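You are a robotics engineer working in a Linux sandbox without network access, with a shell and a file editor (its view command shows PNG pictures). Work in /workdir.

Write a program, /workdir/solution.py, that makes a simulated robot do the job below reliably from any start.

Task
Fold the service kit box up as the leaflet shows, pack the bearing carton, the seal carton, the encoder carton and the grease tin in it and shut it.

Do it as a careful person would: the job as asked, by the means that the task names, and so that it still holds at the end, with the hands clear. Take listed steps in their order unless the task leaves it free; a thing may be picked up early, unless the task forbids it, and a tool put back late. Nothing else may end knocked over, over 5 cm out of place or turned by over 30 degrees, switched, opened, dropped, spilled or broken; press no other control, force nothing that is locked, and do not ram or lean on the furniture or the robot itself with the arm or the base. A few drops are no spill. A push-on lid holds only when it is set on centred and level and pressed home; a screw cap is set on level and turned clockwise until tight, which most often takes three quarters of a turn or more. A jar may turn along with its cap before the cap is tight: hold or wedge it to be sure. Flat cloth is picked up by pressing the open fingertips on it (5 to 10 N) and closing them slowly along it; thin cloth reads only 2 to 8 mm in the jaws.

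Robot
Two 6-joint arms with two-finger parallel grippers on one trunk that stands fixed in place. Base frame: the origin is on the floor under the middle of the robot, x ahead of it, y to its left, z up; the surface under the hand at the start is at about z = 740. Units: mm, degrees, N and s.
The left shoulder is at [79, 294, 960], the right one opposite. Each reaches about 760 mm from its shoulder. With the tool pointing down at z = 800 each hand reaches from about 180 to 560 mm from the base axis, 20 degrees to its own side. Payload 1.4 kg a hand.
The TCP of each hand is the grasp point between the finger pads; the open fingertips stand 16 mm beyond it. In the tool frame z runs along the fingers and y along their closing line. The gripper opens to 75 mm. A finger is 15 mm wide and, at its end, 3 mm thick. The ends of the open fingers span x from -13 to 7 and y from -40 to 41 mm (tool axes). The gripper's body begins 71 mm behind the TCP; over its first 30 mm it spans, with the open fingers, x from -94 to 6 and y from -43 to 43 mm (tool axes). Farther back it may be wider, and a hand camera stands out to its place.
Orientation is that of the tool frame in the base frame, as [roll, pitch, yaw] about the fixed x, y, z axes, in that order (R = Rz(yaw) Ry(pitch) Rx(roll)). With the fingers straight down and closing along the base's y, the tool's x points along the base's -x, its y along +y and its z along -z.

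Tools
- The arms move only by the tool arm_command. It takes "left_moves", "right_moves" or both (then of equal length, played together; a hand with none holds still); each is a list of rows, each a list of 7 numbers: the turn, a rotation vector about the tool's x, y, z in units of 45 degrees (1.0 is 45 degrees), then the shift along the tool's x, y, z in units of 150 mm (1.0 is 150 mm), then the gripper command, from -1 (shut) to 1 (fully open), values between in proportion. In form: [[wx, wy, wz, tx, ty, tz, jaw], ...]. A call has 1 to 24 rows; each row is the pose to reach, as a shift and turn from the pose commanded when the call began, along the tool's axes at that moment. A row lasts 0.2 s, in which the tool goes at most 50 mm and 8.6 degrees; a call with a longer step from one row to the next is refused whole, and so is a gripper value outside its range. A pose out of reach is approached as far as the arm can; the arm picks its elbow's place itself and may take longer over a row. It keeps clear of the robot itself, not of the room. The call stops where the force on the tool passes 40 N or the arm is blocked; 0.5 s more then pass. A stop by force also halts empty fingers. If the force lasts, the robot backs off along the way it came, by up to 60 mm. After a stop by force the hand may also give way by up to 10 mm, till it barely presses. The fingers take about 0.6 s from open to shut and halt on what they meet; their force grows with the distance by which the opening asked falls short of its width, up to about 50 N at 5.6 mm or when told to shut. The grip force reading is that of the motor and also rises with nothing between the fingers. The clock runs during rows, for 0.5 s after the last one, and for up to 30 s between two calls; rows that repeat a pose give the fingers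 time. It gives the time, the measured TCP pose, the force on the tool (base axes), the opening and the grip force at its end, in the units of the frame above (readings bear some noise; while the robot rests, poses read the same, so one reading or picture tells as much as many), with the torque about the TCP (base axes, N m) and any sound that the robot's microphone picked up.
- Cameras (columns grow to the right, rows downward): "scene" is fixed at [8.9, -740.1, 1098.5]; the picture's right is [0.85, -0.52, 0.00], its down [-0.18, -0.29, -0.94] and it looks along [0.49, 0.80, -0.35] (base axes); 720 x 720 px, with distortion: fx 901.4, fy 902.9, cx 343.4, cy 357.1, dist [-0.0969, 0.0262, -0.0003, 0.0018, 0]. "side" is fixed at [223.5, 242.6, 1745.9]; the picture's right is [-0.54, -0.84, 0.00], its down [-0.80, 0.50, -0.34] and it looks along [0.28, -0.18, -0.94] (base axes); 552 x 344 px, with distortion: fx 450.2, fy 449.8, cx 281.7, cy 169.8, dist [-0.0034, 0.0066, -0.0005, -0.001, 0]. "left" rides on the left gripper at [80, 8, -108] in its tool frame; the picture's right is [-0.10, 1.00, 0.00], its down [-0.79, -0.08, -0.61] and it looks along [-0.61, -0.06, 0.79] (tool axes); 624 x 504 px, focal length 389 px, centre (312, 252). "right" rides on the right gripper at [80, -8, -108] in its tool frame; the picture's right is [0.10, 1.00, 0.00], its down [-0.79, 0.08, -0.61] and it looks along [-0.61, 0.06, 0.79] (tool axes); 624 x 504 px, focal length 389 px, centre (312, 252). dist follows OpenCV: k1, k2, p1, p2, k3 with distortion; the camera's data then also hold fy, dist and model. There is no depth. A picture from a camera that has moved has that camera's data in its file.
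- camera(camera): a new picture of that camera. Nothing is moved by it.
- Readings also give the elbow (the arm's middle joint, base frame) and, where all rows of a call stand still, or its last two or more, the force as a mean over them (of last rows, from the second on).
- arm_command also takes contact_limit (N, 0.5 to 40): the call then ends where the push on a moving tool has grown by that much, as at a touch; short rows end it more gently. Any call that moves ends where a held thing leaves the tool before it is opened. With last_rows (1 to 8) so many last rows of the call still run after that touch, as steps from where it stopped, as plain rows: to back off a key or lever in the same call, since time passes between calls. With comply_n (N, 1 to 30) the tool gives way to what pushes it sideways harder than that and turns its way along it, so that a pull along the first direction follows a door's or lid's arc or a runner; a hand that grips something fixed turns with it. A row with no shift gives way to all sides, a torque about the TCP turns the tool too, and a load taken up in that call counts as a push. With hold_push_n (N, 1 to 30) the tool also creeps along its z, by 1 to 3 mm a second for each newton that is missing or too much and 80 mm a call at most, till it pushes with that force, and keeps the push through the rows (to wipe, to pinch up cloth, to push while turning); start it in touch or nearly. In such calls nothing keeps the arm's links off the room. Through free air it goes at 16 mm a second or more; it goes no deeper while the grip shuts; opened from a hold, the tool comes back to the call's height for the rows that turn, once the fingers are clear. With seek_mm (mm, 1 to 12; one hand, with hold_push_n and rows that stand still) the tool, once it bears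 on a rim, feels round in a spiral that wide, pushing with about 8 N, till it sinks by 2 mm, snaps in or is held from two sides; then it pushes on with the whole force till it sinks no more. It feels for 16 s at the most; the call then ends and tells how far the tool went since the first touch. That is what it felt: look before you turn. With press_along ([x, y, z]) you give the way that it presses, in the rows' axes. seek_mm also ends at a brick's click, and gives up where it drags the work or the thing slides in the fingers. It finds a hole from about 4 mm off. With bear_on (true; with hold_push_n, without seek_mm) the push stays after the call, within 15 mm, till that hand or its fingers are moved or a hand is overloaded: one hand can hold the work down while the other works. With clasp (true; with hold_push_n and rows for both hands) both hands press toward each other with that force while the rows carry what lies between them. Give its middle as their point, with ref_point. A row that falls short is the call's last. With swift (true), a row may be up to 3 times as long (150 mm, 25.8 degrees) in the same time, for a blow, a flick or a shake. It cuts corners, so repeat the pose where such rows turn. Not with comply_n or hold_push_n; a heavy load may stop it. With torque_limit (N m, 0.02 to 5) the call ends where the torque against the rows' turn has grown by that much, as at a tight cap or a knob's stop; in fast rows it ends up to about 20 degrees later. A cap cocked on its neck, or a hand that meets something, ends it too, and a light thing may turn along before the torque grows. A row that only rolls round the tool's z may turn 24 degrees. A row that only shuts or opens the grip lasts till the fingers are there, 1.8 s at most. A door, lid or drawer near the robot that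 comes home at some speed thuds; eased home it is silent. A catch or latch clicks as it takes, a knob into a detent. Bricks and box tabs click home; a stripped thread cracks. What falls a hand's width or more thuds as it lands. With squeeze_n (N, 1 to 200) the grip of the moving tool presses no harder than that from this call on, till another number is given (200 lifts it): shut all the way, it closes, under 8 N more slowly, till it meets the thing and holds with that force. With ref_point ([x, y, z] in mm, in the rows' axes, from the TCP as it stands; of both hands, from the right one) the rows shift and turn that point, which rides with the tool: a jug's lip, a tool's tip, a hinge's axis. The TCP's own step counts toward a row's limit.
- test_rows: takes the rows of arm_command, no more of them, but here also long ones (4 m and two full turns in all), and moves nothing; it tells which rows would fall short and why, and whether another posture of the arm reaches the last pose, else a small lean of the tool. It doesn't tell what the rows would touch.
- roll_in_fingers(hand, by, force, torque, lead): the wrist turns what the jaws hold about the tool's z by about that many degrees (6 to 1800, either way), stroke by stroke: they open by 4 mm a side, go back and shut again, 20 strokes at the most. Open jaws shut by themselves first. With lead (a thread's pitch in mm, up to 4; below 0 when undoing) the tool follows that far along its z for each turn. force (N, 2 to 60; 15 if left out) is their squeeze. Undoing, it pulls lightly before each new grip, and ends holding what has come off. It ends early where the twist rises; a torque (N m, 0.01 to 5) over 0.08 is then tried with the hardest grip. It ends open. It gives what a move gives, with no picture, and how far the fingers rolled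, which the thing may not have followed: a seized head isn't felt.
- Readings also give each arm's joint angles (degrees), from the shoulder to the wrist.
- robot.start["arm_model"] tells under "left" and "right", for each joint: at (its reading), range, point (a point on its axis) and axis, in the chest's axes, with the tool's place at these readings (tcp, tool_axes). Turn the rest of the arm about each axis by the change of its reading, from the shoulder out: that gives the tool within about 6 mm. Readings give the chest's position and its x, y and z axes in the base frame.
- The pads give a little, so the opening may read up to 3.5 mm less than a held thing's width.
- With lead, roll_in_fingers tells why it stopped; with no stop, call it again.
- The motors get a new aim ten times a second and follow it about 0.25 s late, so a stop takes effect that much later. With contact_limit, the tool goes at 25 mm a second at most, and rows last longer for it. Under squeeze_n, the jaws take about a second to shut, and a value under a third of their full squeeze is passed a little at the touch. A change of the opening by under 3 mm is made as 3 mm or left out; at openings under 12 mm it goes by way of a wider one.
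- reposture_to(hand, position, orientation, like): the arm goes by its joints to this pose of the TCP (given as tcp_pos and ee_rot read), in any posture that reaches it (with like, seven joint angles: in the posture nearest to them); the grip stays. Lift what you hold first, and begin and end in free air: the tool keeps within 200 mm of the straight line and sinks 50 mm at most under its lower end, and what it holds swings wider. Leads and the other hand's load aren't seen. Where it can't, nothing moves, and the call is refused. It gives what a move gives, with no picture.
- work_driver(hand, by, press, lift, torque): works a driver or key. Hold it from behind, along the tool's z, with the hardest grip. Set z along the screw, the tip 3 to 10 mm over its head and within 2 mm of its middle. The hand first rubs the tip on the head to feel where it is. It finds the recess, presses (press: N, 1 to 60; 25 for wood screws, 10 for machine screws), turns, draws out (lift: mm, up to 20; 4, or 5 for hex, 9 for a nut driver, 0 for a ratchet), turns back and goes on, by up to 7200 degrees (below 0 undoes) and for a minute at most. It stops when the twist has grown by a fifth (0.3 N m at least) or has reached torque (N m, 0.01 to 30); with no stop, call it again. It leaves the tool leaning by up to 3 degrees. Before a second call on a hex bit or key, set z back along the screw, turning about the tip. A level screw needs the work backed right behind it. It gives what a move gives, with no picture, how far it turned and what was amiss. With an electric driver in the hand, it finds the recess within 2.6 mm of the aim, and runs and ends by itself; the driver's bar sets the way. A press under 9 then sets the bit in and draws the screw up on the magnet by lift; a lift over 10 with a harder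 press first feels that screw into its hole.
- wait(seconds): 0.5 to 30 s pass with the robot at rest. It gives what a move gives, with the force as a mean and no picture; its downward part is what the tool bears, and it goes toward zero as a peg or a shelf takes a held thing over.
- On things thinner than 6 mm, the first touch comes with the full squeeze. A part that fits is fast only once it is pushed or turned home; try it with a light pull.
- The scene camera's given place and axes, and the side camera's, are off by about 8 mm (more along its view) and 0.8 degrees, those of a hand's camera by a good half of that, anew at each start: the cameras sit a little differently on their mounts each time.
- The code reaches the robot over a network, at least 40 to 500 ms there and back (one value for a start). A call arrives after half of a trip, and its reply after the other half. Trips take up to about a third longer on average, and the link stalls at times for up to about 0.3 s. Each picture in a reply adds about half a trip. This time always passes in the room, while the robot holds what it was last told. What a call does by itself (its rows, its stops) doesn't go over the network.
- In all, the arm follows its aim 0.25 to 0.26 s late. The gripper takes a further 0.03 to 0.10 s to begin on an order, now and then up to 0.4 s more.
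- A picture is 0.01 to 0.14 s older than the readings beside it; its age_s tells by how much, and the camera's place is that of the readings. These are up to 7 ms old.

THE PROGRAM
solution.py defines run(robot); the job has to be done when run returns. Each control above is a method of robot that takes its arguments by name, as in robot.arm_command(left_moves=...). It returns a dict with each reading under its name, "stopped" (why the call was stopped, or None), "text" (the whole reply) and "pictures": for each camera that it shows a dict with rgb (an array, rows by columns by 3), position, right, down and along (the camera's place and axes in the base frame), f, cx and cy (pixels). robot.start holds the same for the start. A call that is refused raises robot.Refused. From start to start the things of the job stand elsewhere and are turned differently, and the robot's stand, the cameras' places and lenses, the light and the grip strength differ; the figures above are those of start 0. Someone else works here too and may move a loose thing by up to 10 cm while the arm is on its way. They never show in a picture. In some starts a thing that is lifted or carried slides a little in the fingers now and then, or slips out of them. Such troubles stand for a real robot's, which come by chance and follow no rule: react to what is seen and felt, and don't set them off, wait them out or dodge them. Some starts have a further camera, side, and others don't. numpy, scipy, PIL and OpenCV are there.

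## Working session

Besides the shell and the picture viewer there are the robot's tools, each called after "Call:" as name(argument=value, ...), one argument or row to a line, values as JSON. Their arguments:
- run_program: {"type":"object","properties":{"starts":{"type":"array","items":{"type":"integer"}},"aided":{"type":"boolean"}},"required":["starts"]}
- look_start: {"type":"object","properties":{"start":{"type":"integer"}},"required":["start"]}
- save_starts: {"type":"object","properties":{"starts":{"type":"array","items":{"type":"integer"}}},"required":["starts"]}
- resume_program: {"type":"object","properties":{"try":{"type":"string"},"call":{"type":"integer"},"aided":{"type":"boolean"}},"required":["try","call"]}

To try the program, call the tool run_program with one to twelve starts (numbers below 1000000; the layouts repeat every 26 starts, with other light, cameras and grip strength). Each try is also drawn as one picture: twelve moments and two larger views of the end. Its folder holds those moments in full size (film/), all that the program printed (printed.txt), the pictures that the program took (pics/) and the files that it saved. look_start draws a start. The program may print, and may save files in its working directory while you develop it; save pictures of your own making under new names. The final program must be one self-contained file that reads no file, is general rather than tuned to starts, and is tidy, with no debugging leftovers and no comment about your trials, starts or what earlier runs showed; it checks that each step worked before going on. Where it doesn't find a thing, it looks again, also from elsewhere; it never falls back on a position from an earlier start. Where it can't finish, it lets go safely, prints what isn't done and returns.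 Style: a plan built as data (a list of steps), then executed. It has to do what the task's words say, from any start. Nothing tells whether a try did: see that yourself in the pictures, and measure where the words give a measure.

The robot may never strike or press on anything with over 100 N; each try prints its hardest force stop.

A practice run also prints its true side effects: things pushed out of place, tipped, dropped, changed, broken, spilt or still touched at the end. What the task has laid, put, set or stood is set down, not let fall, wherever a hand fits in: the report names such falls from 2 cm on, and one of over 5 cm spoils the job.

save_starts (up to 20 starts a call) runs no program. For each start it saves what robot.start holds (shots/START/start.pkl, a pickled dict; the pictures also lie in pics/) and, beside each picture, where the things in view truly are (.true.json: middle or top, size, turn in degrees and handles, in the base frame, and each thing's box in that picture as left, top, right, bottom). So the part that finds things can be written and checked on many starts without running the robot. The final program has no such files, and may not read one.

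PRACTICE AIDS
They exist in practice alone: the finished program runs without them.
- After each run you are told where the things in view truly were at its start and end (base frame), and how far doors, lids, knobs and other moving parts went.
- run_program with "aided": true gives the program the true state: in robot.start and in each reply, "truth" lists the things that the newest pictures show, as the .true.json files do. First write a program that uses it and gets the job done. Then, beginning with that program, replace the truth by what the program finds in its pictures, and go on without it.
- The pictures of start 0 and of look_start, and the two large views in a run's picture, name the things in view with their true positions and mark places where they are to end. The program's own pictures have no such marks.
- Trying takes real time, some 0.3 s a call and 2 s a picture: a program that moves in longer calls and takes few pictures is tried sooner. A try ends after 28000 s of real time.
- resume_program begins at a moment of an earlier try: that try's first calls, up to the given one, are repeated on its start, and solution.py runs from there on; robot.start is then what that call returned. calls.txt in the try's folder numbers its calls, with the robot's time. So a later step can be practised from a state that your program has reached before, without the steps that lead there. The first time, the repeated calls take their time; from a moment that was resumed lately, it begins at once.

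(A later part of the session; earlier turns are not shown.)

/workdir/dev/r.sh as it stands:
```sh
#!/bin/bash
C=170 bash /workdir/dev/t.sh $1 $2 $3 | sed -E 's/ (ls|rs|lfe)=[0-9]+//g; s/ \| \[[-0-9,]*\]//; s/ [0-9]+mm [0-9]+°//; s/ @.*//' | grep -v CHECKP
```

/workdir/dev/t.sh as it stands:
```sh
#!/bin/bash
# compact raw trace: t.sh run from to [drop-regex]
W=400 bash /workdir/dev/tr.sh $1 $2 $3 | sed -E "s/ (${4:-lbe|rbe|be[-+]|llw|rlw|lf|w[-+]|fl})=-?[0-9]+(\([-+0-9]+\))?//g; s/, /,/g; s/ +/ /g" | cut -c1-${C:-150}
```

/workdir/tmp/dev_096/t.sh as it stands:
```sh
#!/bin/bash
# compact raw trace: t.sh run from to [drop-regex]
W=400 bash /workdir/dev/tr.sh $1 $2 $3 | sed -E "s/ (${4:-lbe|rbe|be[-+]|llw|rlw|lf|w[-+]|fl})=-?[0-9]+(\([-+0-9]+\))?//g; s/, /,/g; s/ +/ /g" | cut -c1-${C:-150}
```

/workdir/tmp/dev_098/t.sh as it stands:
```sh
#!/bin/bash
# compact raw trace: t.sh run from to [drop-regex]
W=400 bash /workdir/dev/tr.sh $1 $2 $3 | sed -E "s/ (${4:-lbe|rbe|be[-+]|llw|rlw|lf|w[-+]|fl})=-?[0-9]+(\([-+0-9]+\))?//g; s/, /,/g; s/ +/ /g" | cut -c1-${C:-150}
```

Call:
resume_program(
  try="110_start17",
  call=330,
  aided=true,
)

```text
start 17: the program ran to its end; ended at 838 s after 98 calls; force stops 1, the hardest at 40 N; side effects: none; picture: runs/112_start17/film.png
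truly, at the start (base frame, mm): service kit box middle [391.0, -77.0, 741.0], turned 0.0 degrees; bearing carton middle [302.0, -438.0, 748.0], turned 109.0 degrees; service kit box inside top [391.0, -75.0, 743.0], turned 0.0 degrees; seal carton middle [438.0, -441.0, 748.0], turned -105.0 degrees; encoder carton middle [551.0, 367.0, 749.0], turned 67.0 degrees; grease tin middle [265.0, 311.0, 749.0], turned 45.0 degrees; service kit box left back ear middle [273.0, 31.0, 741.0], turned to 0.0 degrees (shut 90.0, open 0.0); service kit box left lid wing middle [284.0, 138.0, 741.0], turned to 0.0 degrees (shut 90.0, open 0.0); service kit box back wall middle [391.0, 31.0, 741.0], turned to -0.0 degrees (shut 90.0, open 0.0); service kit box left side middle [272.0, -76.0, 741.0], turned to 0.0 degrees (shut 90.0, open 0.0); service kit box lid middle [391.0, 134.0, 741.0], turned to 0.0 degrees (shut 90.0, open 0.0); service kit box left front ear middle [272.0, -184.0, 741.0], turned to -0.0 degrees (shut 90.0, open 0.0); service kit box front wall middle [390.0, -185.0, 741.0], turned to -0.0 degrees (shut 90.0, open 0.0); service kit box wall top middle [390.0, -215.0, 741.0], turned to -0.0 degrees (shut 90.0, open 0.0); service kit box inner wall middle [390.0, -244.0, 741.0], turned to -0.0 degrees (shut 90.0, open 0.0); service kit box lid flap middle [391.0, 233.0, 741.0], turned to 0.0 degrees (shut 90.0, open 0.0)
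truly, at the end (base frame, mm): service kit box middle [337.0, -81.0, 741.0], turned 0.0 degrees; bearing carton middle [302.0, -438.0, 748.0], turned 109.0 degrees; service kit box inside top [337.0, -79.0, 743.0], turned 0.0 degrees; seal carton middle [438.0, -441.0, 748.0], turned -105.0 degrees; encoder carton middle [551.0, 367.0, 749.0], turned 67.0 degrees; grease tin middle [265.0, 311.0, 749.0], turned 45.0 degrees; service kit box wall top middle [336.0, -160.0, 795.0], turned to 81.6 degrees (shut 90.0, open 0.0); service kit box left front ear middle [274.0, -159.0, 769.0], turned to 89.6 degrees (shut 90.0, open 0.0); service kit box inner wall middle [336.0, -156.0, 769.0], turned to 97.5 degrees (shut 90.0, open 0.0); service kit box front wall middle [336.0, -163.0, 768.0], turned to 89.5 degrees (shut 90.0, open 0.0); service kit box left back ear middle [275.0, -2.0, 769.0], turned to 88.8 degrees (shut 90.0, open 0.0); service kit box left side middle [245.0, -80.0, 768.0], turned to 88.9 degrees (shut 90.0, open 0.0); service kit box right back ear middle [400.0, -3.0, 769.0], turned to 88.9 degrees (shut 90.0, open 0.0); service kit box right front ear middle [399.0, -160.0, 769.0], turned to 89.6 degrees (shut 90.0, open 0.0); service kit box back wall middle [338.0, 27.0, 742.0], turned to 0.0 degrees (shut 90.0, open 0.0); service kit box right side middle [429.0, -82.0, 768.0], turned to 88.9 degrees (shut 90.0, open 0.0)
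truly, parts that move: service kit box left back ear turns from 90 (shut) to 0 (open) degrees: 0 at the start, -44.3 to 156.6 on the way, 88.8 at the end; service kit box left lid wing turns from 90 (shut) to 0 (open) degrees: 0 at the start, 0 to 0.2 on the way, 0.1 at the end; service kit box back wall turns from 90 (shut) to 0 (open) degrees: -0 at the start, -2.2 to 0.2 on the way, 0 at the end; service kit box left side turns from 90 (shut) to 0 (open) degrees: 0 at the start, 0 to 150.9 on the way, 88.9 at the end; service kit box lid turns from 90 (shut) to 0 (open) degrees: 0 at the start, -0.2 to 1.7 on the way, 0.1 at the end; service kit box left front ear turns from 90 (shut) to 0 (open) degrees: -0 at the start, -44.3 to 156 on the way, 89.6 at the end; service kit box front wall turns from 90 (shut) to 0 (open) degrees: -0 at the start, -0.2 to 89.9 on the way, 89.5 at the end; service kit box wall top turns from 90 (shut) to 0 (open) degrees: -0 at the start, -0.2 to 96.9 on the way, 81.6 at the end
```

```bash
cd /workdir; bash dev/r.sh 112_start17 330 520 | grep -v "look . \[" | cut -c1-140
```

```text
330 == curl top [('right',(0,1,-8),1.1),('left',[-15,20],1.0)]
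340 touch out (109,-3) in (70,5) ph-11 w40 S1 [-5,-3,5] rfe=89
341 out (35,65) in (-4,59) ph8 w40 S0 [-6,-3,0] wt=3 iw=-2 rfe=89
342 out (44,62) in (5,56) ph9 w40 S0 [5,3,-2] wt=3 iw=-2 rfe=89
345 look r fr,to [[-1,1,0]] [(88,0),(246,0)] box 331,-37,-15 d(-10,4,0.5) s-=86 s+=85 fe-=87 fe+=89(+3) to=3(-3) 
346 == curl top [('right',(0,1,-8),1.1),('left',[-15,20],1.0)]
355 touch out (109,-3) in (70,5) ph-12 w40 S1 [-2,-4,2] wt=3 rfe=89
356 out (53,68) in (14,60) ph12 w40 S1 [-5,-7,1] fw=15 wt=61 iw=14 rfe=89
357 out (53,67) in (14,59) ph12 w40 S1 [2,-1,0] fw=15 wt=61 iw=13 rfe=89
360 look r fr,to [[-1,0,0]] [(63,0),(246,1)] box 332,-36,-15 d(-9,5,0.3) s-=86 s+=85 fe-=87 fe+=89(+3) to=28 
361 == hoist front [('right',(0,1,-8),3.9),('left',[-15,20],1.0)]
370 out (45,41) in (43,40) ph18 w2 S34 [-6,-4,2] fw=8 wt=87 iw=12 rfe=89
371 out (45,40) in (43,39) ph18 w2 S34 [-3,-1,1] fw=7 wt=88 iw=12 rfe=89
372 out (20,76) in (18,75) ph20 w2 S34 [-7,-4,-2] fw=54 wt=53 iw=3 rfe=89
373 out (16,79) in (14,78) ph20 w2 S34 [-11,-4,-2] fw=60 wt=48 iw=2 rfe=89
376 look r fr,to [[-2,-1,0]] [(89,0),(261,0)] box 333,-36,-14 d(-9,5,0.7) s-=86 s+=85 fe-=87 fe+=89(+3) fr=27 to=44(+4) 
377 awkward roll inner 20.0 to [330. -80.] 0.0
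377 slide right side+ (0,1,15) 0.1
391 look rs [[1,-3,0]] [(104,1),(285,0)] box 329,-77,-0 d(-8,4,-0.2) s-=86 s+=85 fe-=87 fe+=89(+3) fr=26 to=44(+4) 
391 == roll inner [('right',(-40,1,-8),3.4),('left',[-15,20],1.3)]
401 out (41,18) in (8,85) ph-64 w75 S0 [2,-2,0] fw=26 wt=44 rfe=89
402 out (38,23) in (5,90) ph-64 w75 S0 [2,-2,-3] fw=33 wt=44 rfe=89
403 out (33,29) in (1,97) ph-65 w75 S1 [-4,0,0] fw=42 wt=44 rfe=89
404 out (28,34) in (-2,103) ph-66 w75 S1 [1,-3,-4] fw=51 wt=44 rfe=89
405 out (23,38) in (-6,107) ph-67 w75 S1 [0,-2,-1] fw=58 wt=44 rfe=89
406 out (19,40) in (-9,109) ph-68 w75 S1 [2,-5,-2] fw=63 wt=44 rfe=89
407 out (16,42) in (-12,111) ph-68 w75 S0 [2,-5,-1] fw=68 wt=44 rfe=89
408 out (11,43) in (-16,113) ph-69 w75 S1 [0,-3,-2] fw=75 wt=44 rfe=89
409 out (5,43) in (-22,113) ph-69 w75 S1 [2,-4,0] fw=82 wt=44 rfe=89
410 w66 out (-1,41) in (-25,102) ph-68 w66 S1 [0,-4,-1] fw=90 wt=44 rfe=92
411 w66 out (-1,40) in (-26,101) ph-68 w66 S0 [-1,-4,-3] fw=89 wt=44 rfe=91
412 w66 out (0,38) in (-26,99) ph-67 w66 S0 [1,-3,-1] fw=88 wt=44 rfe=90
413 w62 out (2,31) in (-35,82) ph-54 w63 S0 [3,-3,-1] fw=85 wt=56 iw=2 rfe=89
414 w59 out (7,25) in (-38,66) ph-42 w60 S1 [2,-1,2] fw=82 wt=75 iw=6 rfe=89
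415 w54 out (9,22) in (-39,48) ph-29 w55 S1 [3,0,2] fw=81 wt=92 iw=12 rfe=92
416 w47 out (7,25) in (-39,37) ph-16 w47 S0 [-3,-2,8] fw=83 wt=81 iw=38 rfe=92
417 w37 out (-1,15) in (-37,17) ph-4 w37 S1 [0,0,3] fw=88 wt=93 iw=48 rfe=90
418 w30 out (-2,12) in (-31,13) ph-1 w29 S2 [-2,-3,5] fw=89 wt=97 iw=55 rfe=90
419 w25 out (-2,10) in (-26,10) ph-0 w24 S3 [-1,-2,8] fw=89 wt=97 iw=63 rfe=90
420 leant out (-1,11) in (-25,12) ph-2 w24 S3 [-3,-2,-1] fw=89 wt=97 iw=63 rfe=90
421 w0 s50 p0 out (-2,12) in (-11,12) ph-3 w9 S51 [1,-1,3] fw=90 wt=70 iw=110 rfe=90
422 w0 s13 p0 out (-2,12) in (-11,12) ph-3 w9 S14 [-1,-1,2] fw=90 wt=70 iw=110 rfe=90
423 w0 s13 p12 out (-2,11) in (-11,12) ph-3 w9 S14 [1,-1,13] fw=90 wt=74 iw=106 rfe=90
424 ! heard: click,click
424 w0 s13 p22 out (-1,10) in (-10,10) ph-3 w9 S14 [5,-1,22] fw=90 wt=81 iw=100 rfe=90
428 look rs [[2,-1,0]] [(215,0),(285,0)] box 327,-78,-0 d(-10,3,-0.3) s-=89 s+=89 fe-=90 fe+=90 fr=90 to=82(-3) in=98 
428 LEFT []
```

```bash
cd /workdir; cp -r dev tmp/dev_112; wc -l dev/*.py; cat tmp/full.txt; cat dev/mk.sh; cat dev/p7f_main.py
```

```text
    15 dev/cal1.py
    38 dev/cal2.py
    11 dev/cal3.py
    20 dev/coll.py
    66 dev/core0.py
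    33 dev/dbg.py
     6 dev/ed.py
    55 dev/exp0.py
    45 dev/fake.py
    21 dev/kin0.py
     6 dev/lg.py
    36 dev/old_shape.py
   137 dev/p1_math.py
    43 dev/p1b_shape.py
   179 dev/p2_robot.py
   134 dev/p3_box.py
   205 dev/p4_see.py
   207 dev/p5_belief.py
    46 dev/p5b_find.py
   160 dev/p6_plan.py
   370 dev/p7_job.py
   124 dev/p7a_slide.py
   222 dev/p7b_fold.py
   221 dev/p7c_hem.py
   175 dev/p7d_lid.py
    95 dev/p7e_pack.py
    47 dev/p7f_main.py
    43 dev/replay.py
    16 dev/sheet.py
    11 dev/snaps.py
    26 dev/util.py
    20 dev/vis.py
    46 dev/x1.py
   124 dev/x2.py
    59 dev/x3.py
  3062 total
job.survey()
job.spy.say('LEFT',[str(s) for s in carry_out(job,make_plan(job))])
cd /workdir; (cat dev/p1_math.py dev/p1b_shape.py dev/p2_robot.py dev/p3_box.py dev/p4_see.py dev/p5_belief.py dev/p5b_find.py dev/p6_plan.py dev/p7*.py dev/dbg.py dev/x3.py; echo; echo "def work(job):"; sed 's/^/    /'; cat <<G
def run(robot):
    spy=Spy(robot); job=Aided(spy)
    try: work(job)
    except Trouble as e: spy.say('TROUBLE',e)
    finally: spy.dump()
G
) > solution.py


# ----------------------------------------------------------------- the plan

ATTEMPTS = 8


def make_plan(job):
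    """The steps in the leaflet's order, but that the lid's wings and flap are creased while it lies flat.
    If no side is in easy reach, one of these comes first: the blank is then slid by it."""
    near, far = "-+" if cosd(job.box.yaw) > 0 else "+-"
    sides = [[Pinch(name, 35, STARTED), Fold(name, 66, 55)] for name in ("side" + near, "side" + far)]
    rims = [[Pinch(name, 35, STARTED), Fold(name, *angles)]
            for name, angles in (("wing" + far, (87, 83, 172)), ("wing" + near, (87, 83, 172)), ("flap", (68, 60, 130)))]
    ease = {steps[0].name: sum(effort(job, step, job.box)[0] for step in steps) for steps in sides + rims}
    easiest = lambda steps: ease[steps[0].name]
    sides.sort(key=easiest)
    plan = list(min(rims, key=easiest)) if easiest(sides[0]) > 2 * GOOD_ENOUGH else []
    plan += sides[0] + sides[1] + [Press(steps[0].name, 89, 85) for steps in sides]
    plan += [Twist(f"{end} ear{mark}", 91, 80) for end in ("front", "back") for mark in (near, far)]
    plan += [Curl("top", 25, 21), Hoist("front", 28, 18), Roll("inner", 100, 90)]
    plan += sum(rims, []) + [Peel("back", 15, 11), Raise("back", 35, 27)]
    return plan + [Pack(name) for name in CELLS] + [Shut("lid", 90)]


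def carry_out(job, plan):
    """Do the steps in their order. Returns those that are left undone."""
    for k, step in enumerate(plan):
        troubled = False
        for step.tries in range(ATTEMPTS + 1):
            try:
                if troubled:
                    job.review(step.creases())
                troubled, job.whim = False, 0.7 * max(step.tries - 2, 0)
                if step.done(job) or step.tries == ATTEMPTS:
                    break
                step.prepare(job)
                step.act(job, *arrange(job, plan[k:], step.comfort + 3 * bool(step.tries)))
            except Trouble as trouble:
                print(f"{step}: {trouble}")
                job.note("TROUBLE", step, trouble)
                job.let_go()
                troubled = True
        if troubled or not step.done(job):
            return plan[k:]
        job.ck()
    return []
```

```bash
cd /workdir; cat dev/p7_job.py dev/p7a_slide.py
```

```text
# ----------------------------------------------------------------- the job

LEVEL = vec(1, 1, 0)
LOST = 0.25  # the misfit above which the box is searched for
# Where the left hand looks round from: its place, its camera's side, its lean and its roll. The right hand mirrors it.
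SURVEY = (((390, 150, 990), 180, 20, 0), ((330, 280, 990), 235, 15, 0), ((330, 240, 900), 120, 5, -15), ((400, 130, 880), 190, 12, -25))


class Job:
    """The robot, what it believes about the room, and the moves that all steps share."""

    def __init__(self, robot):
        self.body = Body(robot)
        self.arms = self.body.arms
        self.belief = Belief(self.body)
        self.fixed = [name for name in robot.start["pictures"] if name not in HANDS]
        self.things, self.held, self.edge = {}, {}, 0.0
        self.whim, self.chance = 0.0, np.random.default_rng(0)

    @property
    def box(self):
        return self.belief.box

    def look(self, *cameras, folds=None, moved=2.0):
        """See where the box is, which may have moved a little, and how far the creases named in `folds` are folded.
        If the pictures speak against the result, the fixed cameras are asked too, and then the box is searched for."""
        belief, folds = self.belief, folds or {}
        views = [belief.view(name) for name in dict.fromkeys(cameras + ("scene",) * bool(folds))]
        before = belief.x.copy(), belief.cov.copy()
        if belief.follow(views, folds, moved) < LOST:
            return views
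        views += [belief.view(name) for name in self.fixed if name not in [view.name for view in views]]
        for searching in ([], [view for view in views if view.name in self.fixed], views):
            belief.x, belief.cov = before[0].copy(), before[1].copy()
            if searching:
                belief.search(searching, [self.box], 140, 40)
            if belief.follow(views, folds, 5) < LOST:
                return views
        belief.x, belief.cov = before
        belief.refresh(views)
        raise Trouble("the box does not look as it should")

    def lookouts(self, places):
        """Take the hands to such of the places as are free, one after another."""
        for (place, facing, lean, roll), (hand, s) in product(places, zip(HANDS, (1, -1))):
            goal = Goal(vec(*place) * (1, s, 1), tool_axes(s * facing, lean, s * roll), OPEN, np.zeros(3))
            if rank(self.body, [Way(hand, [goal])], self.blocks(), self.edge) and self.go(hand, self.arms[hand].joints_for(goal), OPEN):
                yield hand

    def look_round(self):
        """Pictures from the survey's places."""
        for hand in self.lookouts(SURVEY):
            view = self.belief.view(hand)
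            self.belief.fit(view, (40, 24, 16, 10, 6, 4, 3))
            self.belief.refresh([view])
            yield view

    def review(self, creases):
        """After trouble: see with all cameras where the box lies and what became of the creases in work."""
        self.look(*self.fixed, *self.lookouts(SURVEY[:1]), folds=creases, moved=8)

    def survey(self):
        """Find the blank, learn from it how far the arms and cameras are off, and find what else is on the table."""
        belief = self.belief
        views = [belief.view(name, picture) for name, picture in self.body.robot.start["pictures"].items()]
        belief.search(views, [Box(vec(430, 0), yaw) for yaw in (0, 180)], 260, 88)
        views += self.look_round()
        belief.refresh(views)
        self.edge = table_edge(views)
        self.things["leaflet"] = find_leaflet(views, self.edge)
        for name in SIZES:
            self.spot(name, views)
        return views

    def spot(self, name, views, near=WORK_MIDDLE, span=640):
        """Note where pictures show a thing. False if they don't."""
        thing = find_thing(views, name, near, span, TABLE)
        if thing and self.box.holds(thing.centre):
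            thing = find_thing(views, name, thing.centre, 12, TABLE + CARD)
        if thing:
            self.things[name] = thing
        return bool(thing)

    def find(self, name):
        """Find a thing anew: from where the cameras are, and else from the survey's places."""
        if not self.spot(name, [self.belief.view(camera) for camera in (*self.fixed, *HANDS)]):
            if not any(self.spot(name, [view]) for view in self.look_round()):
                raise Trouble("it is not found")

    def blocks(self, without=(), box=None):
        things = [block for name, block in self.things.items() if name not in without]
        return panel_blocks(box or self.box, without) + things

    def plan(self, ways, box, without=()):
        """The feasible ways, the best first. After several failures chance has a say, so that another one is tried."""
        ways = [replace(w, cost=w.cost + self.whim * self.chance.random()) for w in ways]
        ways = rank(self.body, ways, self.blocks(without, box), self.edge)
        if not ways:
            raise Trouble("it is out of reach")
        return ways

    def go(self, hand, end, jaw):
        """The jaws close before the way, or open after it."""
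        arm, held = self.arms[hand], self.held.get(hand)
        blocks, narrow = [replace(b, half=b.half + 22 * bool(held)) for b in self.blocks([held])], min(jaw, arm.jaw)
        way = route(self.body, hand, end, arm.width if held else narrow, blocks)
        if way is None:
            return False
        stops = [(inverse(hand, *arm.commanded), narrow)] * int(narrow < arm.jaw) + [(q, narrow) for q in way]
        if not self.body.play({hand: stops + [(end, jaw)] * int(narrow < jaw)}, carrying=bool(held)):
            raise Trouble(f"the {hand} arm was stopped on its way")
        arm.settle()
        return True

    def rest(self, hand):
        arm = self.arms[hand]
        if np.abs(inverse(hand, *arm.commanded) - REST[hand]).max() > 1:
            if not self.go(hand, REST[hand], arm.jaw if self.held.get(hand) else OPEN):
                raise Trouble(f"the {hand} arm has no clear way back")

    def travel(self, hand, goal):
        """Through free air to a goal."""
        end = self.arms[hand].joints_for(goal)
        if not self.go(hand, end, goal.jaw):
            self.rest(hand)
            if not self.go(hand, end, goal.jaw):
                raise Trouble(f"the {hand} arm has no clear way there")
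        self.arms[hand].goal = goal

    def make_room(self, way):
        """Take the other arm back if it stands near where this one is to work."""
        idle = self.arms[other(way.hand)]
        if ball_gaps(way.balls, balls(idle.name, idle.q, idle.jaw)).min() < 70:
            self.rest(idle.name)

    def approach(self, way):
        """Go to where a way begins, and see whether the box still lies as it did."""
        before = self.box
        self.travel(way.hand, way.goals[0])
        self.look(way.hand)
        if before.distance(self.box) > 25:
            raise Trouble("the box is not where it was")

    def move(self, hand, *goals, **options):
        self.follow({hand: goals}, **options)

    def follow(self, paths, **options):
        if not self.body.follow(paths, **options):
            raise Trouble(self.body.reply["stopped"] or "a pose was out of reach")

    def land(self, hand, touching, pressing):
        """Come down gently on something hard."""
        self.move(hand, touching.shifted(6 * EZ), step=15)
        self.move(hand, touching, touching.toward(pressing, 0.4), step=5)
        self.move(hand, pressing, step=12)

    def miss(self, hand, goal):
        return goal.point - self.arms[hand].at(goal.offset)

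    def aim(self, hand, goal, within=1.2):
        """Go to a goal and take out what the joints' friction leaves. Returns that correction."""
        arm, told = self.arms[hand], goal
        self.move(hand, goal, step=20)
        for _ in range(2):
            miss = self.miss(hand, goal)
            if np.linalg.norm(miss) < within:
                break
            if np.linalg.norm(miss) > 35:
                raise Trouble(f"the {hand} hand does not get to its place")
            told = told.shifted(0.8 * miss, axes=turned_by(0.6 * turn_of(goal.axes @ arm.pose()[1].T)) @ told.axes)
            self.move(hand, told)
        return told.point - goal.point

    def track(self, goals, shifts, gain=0.6, **options):
        """Go to one goal a hand. `shifts` gathers what the hands named in it fall short by."""
        self.follow({h: [g.shifted(shifts.get(h, 0))] for h, g in goals.items()}, **options)
        for h in shifts.keys() & goals.keys():
            shift = shifts[h] + gain * self.miss(h, goals[h])
            shifts[h] = shift * 25 / max(np.linalg.norm(shift), 25)

    def let_go(self):
        """Set down what is held, ease off, open and take both hands back."""
        for hand, arm in self.arms.items():
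            arm.commanded = (arm.read_tcp, arm.read_axes)
            arm.settle()
            if self.held.pop(hand, None) and arm.width > 20:
                self.body.move(hand, arm.goal.shifted((TABLE - arm.at()[2]) * EZ), step=10, contact_limit=12)
            eased, rise = replace(arm.goal, jaw=min(arm.width + 24, OPEN)), np.clip(TABLE + 150 - arm.at()[2], 0, 90)
            back = eased.shifted(-0.5 * rise * eased.axes[:, 2])
            self.body.move(hand, eased, eased, back, back.shifted(0.6 * rise * EZ))
        for hand in HANDS + HANDS:
            with suppress(Trouble):
                self.go(hand, REST[hand], OPEN)


@dataclass
class Step:
    """A line of the plan. It offers ways for a working hand and for a helping one, does its work by the
    best of them, and is done when its panel stays folded by `least` degrees. It aims at `angle`."""
    name: str
    angle: float = 0.0
    least: float = 0.0
    tries = 0
    comfort = 4.5  # the cost of its ways above which a better place for the box is sought

    def __str__(self):
        return f"{type(self).__name__.lower()} {self.name}"

    def done(self, job):
        return job.box.angles[self.name] > self.least

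    def outcome(self, box):
        return box.folded({self.name: max(self.angle, box.angles[self.name])})

    def touched(self):
        return family(self.name)

    def creases(self):
        """The creases that it bends, and the angles between which they may come to rest."""
        return {self.name: (-5, 110)}

    def prepare(self, job):
        pass

    def helpers(self, job, box):
        return []

    def mismatch(self, worker, helper):
        return 0.0

    def choose(self, job, box):
        workers, helpers = job.plan(self.workers(job, box), box, self.touched()), self.helpers(job, box)
        if not helpers:
            return workers[:1]
        return best_pair(workers[:30], self.rank_helpers(job, helpers, box), self.mismatch)

    def rank_helpers(self, job, ways, box):
        return job.plan(ways, box)


class Crease:
    """A place on a crease, and the hand's stance over it: jaws across the crease."""

    def __init__(self, box, name, along, camera=1, lean=0.0):
        panel = PANELS[name]
        r, t = box.frames()[panel.parent]
        self.name, self.stance, self.camera, self.lean = name, (along, camera, lean), camera, lean
        self.point = r @ (panel.pivot + along * np.abs(panel.axis)) + t
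        self.axis, self.up = r @ panel.axis, r[:, 2]
        self.out = np.cross(self.up, self.axis)
        self.upright = np.column_stack([camera * self.axis, -camera * self.out, -self.up]) @ rot(EY, -lean)

    def on(self, box):
        return Crease(box, self.name, *self.stance)

    def ray(self, angle):
        return self.out * cosd(angle) + self.up * sind(angle)

    def axes(self, roll):
        """The hand's body rolls toward the inside of the fold."""
        return rot(self.axis, roll) @ self.upright

    def inner_tip(self, width):
        return tip_point(self.lean, self.camera * width / 2)

    def outer_tip(self, width):
        return tip_point(self.lean, -self.camera * width / 2)


def stances(box, name, places, leans=(-25, -10, 0, 15, 30, 42)):
    for along, camera, lean in product(places, (1, -1), leans):
        crease = Crease(box, name, along, camera, lean)
        for hand in HANDS:
            yield hand, crease, 0.4 * abs(lean - 10) / 30


def crease_moment(name, angle):
    """N mm that it takes to fold a crease this far."""
    length = np.ptp(PANELS[name].outline @ PANELS[name].axis)
    stiffness = 0.025 if name == "top" else 0.04 if PANELS[name].axis[0] else 0.092
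    return length * min(stiffness * min(angle, 0.38 * angle + 10.5), 2.0)


SPRING_BACK = 0.65  # the share of a fold beyond its elastic part that stays


def overfold(rest):
    """How far a crease has to go for it to spring back to `rest`."""
    return rest / SPRING_BACK + 17


# ----------------------------------------------------------- holding the box

def tip_point(lean, across=0.0):
    """The corner of the fingertips that touches first."""
    return vec(np.interp(lean, (-5, 5), (-5, 6)), across, TIP)


def pin_ways(box, spots, push=np.zeros(3)):
    """Ways to press the open fingertips on card that lies flat. A spot is u, v and the force."""
    ways = []
    for facing, lean in product(range(0, 360, 24), (-20, 0, 18, 32, 43)):
        axes = tool_axes(box.yaw + facing, lean)
        for (u, v, weight), hand in product(spots, HANDS):
            down = Goal(box.at(u, v), axes, OPEN, tip_point(lean), -weight * EZ)
            ways.append(Way(hand, [down.slack().shifted(75 * EZ), bracing(down, push), down], abs(lean - 10) / 100, (u, v)))
    return ways


def pin(job, way):
    job.approach(way)
    down = replace(way.goals[-1], point=job.box.at(*way.detail))
    job.move(way.hand, down.slack().shifted(8 * EZ), down.slack(), down, step=20)
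    miss = job.miss(way.hand, down)
    if abs(miss[2]) > 12:
        raise Trouble("the holding hand did not land on the card")
    return down.shifted(-miss * LEVEL)


def unpin(job, hand, down):
    job.move(hand, down.slack(), down.slack().shifted(75 * EZ), step=40)


def bracing(down, force):
    """The holding hand's goal while the other one pushes on the box with `force`."""
    return replace(down, force=down.force - 0.7 * force * LEVEL)


def braced(job, hand, path, shift, down, **options):
    """One hand works while the other one holds against it. Returns how far the first falls short."""
    job.follow({hand: [g.shifted(shift) for g in path], other(hand): [bracing(down, g.force) for g in path]}, **options)
    return job.miss(hand, path[-1])


UPRIGHT, ASTRIDE = 12.0, 44.0


def wall_grip(crease, box, jaw, beyond=0.0):
    """Fingers on both faces of a standing wall. They hold it up to `beyond` degrees nearer to upright."""
    crease, angle = crease.on(box), min(box.angles[crease.name] + beyond, 90)
    return Goal(crease.point + 24 * crease.ray(angle), crease.axes(angle - 90), jaw)


def drawn_back(goal, by, jaw=36):
    return goal.shifted(-by * goal.axes[:, 2], jaw=jaw)


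def hold_ways(box, places):
    ways = []
    for name in places:
        for hand, crease, cost in stances(box, name, places[name]):
            grip = wall_grip(crease, box, ASTRIDE, UPRIGHT)
            ways.append(Way(hand, [drawn_back(grip, 60, ASTRIDE), grip], cost, crease))
    return ways


def hold(job, way):
    """Take the box by a wall. Returns the hand's goal."""
    job.approach(way)
    grip = wall_grip(way.detail, job.box, ASTRIDE, UPRIGHT)
    grip = grip.shifted(job.aim(way.hand, drawn_back(grip, 40, ASTRIDE)))
    job.move(way.hand, grip, step=20)
    job.move(way.hand, replace(grip, jaw=0), hold=3, squeeze_n=35)
    return replace(grip, jaw=0)


def release(job, hand, grip):
    job.move(hand, grip.slack(), *(drawn_back(grip.slack(), by, ASTRIDE) for by in (0, 0, 60)))


# --------------------------------------------------------- sliding the box

def carried(goal, box, there):
    """A goal that has moved with the box."""
    turn = rot(EZ, there.yaw - box.yaw)
    return replace(goal, point=there.at(0, 0) + turn @ (goal.point - box.at(0, 0)), axes=turn @ goal.axes)


HANDLES = {"side+": (-35, 0, 35), "side-": (-35, 0, 35), "wing+": (225,), "wing-": (225,), "flap": (0,)}


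def slide(job, goal):
    """Take the box by a panel that stands up, and slide it to a place or a part of the way."""
    box = job.box
    walls = {n: places for n, places in HANDLES.items() if box.angles[n] > 55 and ("side" in n or box.angles["back"] < 5)}
    grips = job.plan(hold_ways(box, walls), box, walls) if walls else []
    for share in (1, 0.6, 0.3):
        there = box.toward(goal, share)
        later = lambda w: [carried(g, box, b) for g in w.goals for b in (box.toward(there, 0.5), there)]
        ways = [replace(w, goals=w.goals + later(w), cost=w.cost + 2 * ("side" not in w.detail.name)) for w in grips]
        ways = rank(job.body, ways, list(job.things.values()), job.edge)
        if ways:
            break
    else:
        raise Trouble("the box cannot be slid")
    way, hand = ways[0], ways[0].hand
    job.note("slide", hand, way.detail.name, way.detail.stance, "%.1f" % way.cost)
    job.rest(other(hand))
    hold(job, way)
    end = wall_grip(way.detail, there, 0, UPRIGHT).shifted(-job.miss(hand, wall_grip(way.detail, job.box, 0, UPRIGHT)))
    job.move(hand, end, step=15, turn=3)
    release(job, hand, end.shifted(job.aim(hand, end, 2.5)))
    job.belief.expect_place(there, 10)
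    job.look(hand, "scene")
    turn = rot(EZ, job.box.yaw - box.yaw)
    for thing in job.things.values():
        if box.holds(thing.centre):
            thing.centre, thing.axes = job.box.at(0, 0) + turn @ (thing.centre - box.at(0, 0)), turn @ thing.axes


def overhangs(box, edge):
    return min(box.centre[0] - 65, box.outline()[:, 0].mean() - 70) < edge


def crowding(job, box, there):
    """How unwelcome a place for the box is, for the table's edge and what stands in the way."""
    def overlaps(b):
        points = b.outline()
        gaps = [t.gaps(points * LEVEL + (TABLE + 2) * EZ).min() for t in job.things.values() if not box.holds(t.centre)]
        return np.array(gaps)

    fixed = np.array([name not in CELLS for name, t in job.things.items() if not box.holds(t.centre)])
    least = np.min([overlaps(box.toward(there, share)) for share in (0.25, 0.5, 0.75, 1)], 0)
    struck = least < np.minimum(overlaps(box) - 1, np.where(fixed, 25, 8))
    return (struck * np.where(fixed, PROHIBITIVE, 3)).sum() + PROHIBITIVE * (overhangs(there, job.edge) or there.outline()[:, 0].min() < 175)


GOOD_ENOUGH = 4.5


def effort(job, step, box):
    """The chosen ways for a step, and their cost."""
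    try:
        ways = step.choose(job, box)
    except Trouble:
        return 2 * PROHIBITIVE, None
    return sum(w.cost for w in ways), ways


def rough_effort(job, step, box, places):
    """A quick estimate of a step's cost with the box at each of the places."""
    workers, helpers = step.workers(job, box), step.helpers(job, box)
    costs = [strain_elsewhere(job.arms[h], workers, box, places) for h in HANDS]
    if helpers:
        costs = [c + strain_elsewhere(job.arms[other(h)], helpers, box, places) for c, h in zip(costs, HANDS)]
    return np.minimum(*costs)


def better_place(job, steps, present):
    """A place for the box that suits the next step, and if it can be those after it."""
    box = job.box
    if all(box.angles[name] < 55 for name in HANDLES):
        return None
    places = np.array(list(product(range(330, 520, 25), range(-160, 161, 40), np.arange(-45, 46, 15) + 180 * round(box.yaw / 180))), float)
    boxes = [replace(box, centre=p[:2], yaw=p[2]) for p in places]
    extra = np.array([crowding(job, box, b) + box.distance(b) / 250 for b in boxes])
    keep = np.nonzero(extra < PROHIBITIVE)[0]
    rough, later = rough_effort(job, steps[0], box, places[keep]), steps[0].outcome(box)
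    keep, rough = keep[rough < PROHIBITIVE], rough[rough < PROHIBITIVE]
    if not len(keep):
        return None
    for step in steps[1:4]:
        extra[keep] += 0.3 * np.minimum(rough_effort(job, step, later, places[keep]), 2 * GOOD_ENOUGH)
        later = step.outcome(later)
    best, lowest, tried = None, np.inf, []
    for k in keep[np.argsort(rough + extra[keep])]:
        if len(tried) >= (8 if best else 25):
            break
        if all(boxes[k].distance(b) > 45 for b in tried):
            tried.append(boxes[k])
            cost = effort(job, steps[0], boxes[k])[0]
            if cost < min(0.75 * present, PROHIBITIVE) and cost + extra[k] < lowest:
                best, lowest = boxes[k], cost + extra[k]
    return best


def arrange(job, steps, comfort):
    """Ways for the first of the steps. The box is slid to a better place first if they are awkward."""
    cost, ways = effort(job, steps[0], job.box)
    cost += PROHIBITIVE * overhangs(job.box, job.edge - 25)
    for allowed in np.minimum(comfort + vec(0, 2, 4, 5), PROHIBITIVE):
        there = better_place(job, steps, cost) if cost > allowed else None
        if there is None:
            break
        job.note("awkward", steps[0], "%.1f" % cost, "to", there.centre, there.yaw)
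        slide(job, there)
        cost, ways = effort(job, steps[0], job.box)
    if ways is None:
        raise Trouble("it is out of reach")
    job.note("==", steps[0], [(w.hand, getattr(w.detail, "stance", None) or [getattr(d, "stance", d) for d in w.detail], round(float(w.cost), 1)) for w in ways])
    job.make_room(ways[-1])
    return ways
```

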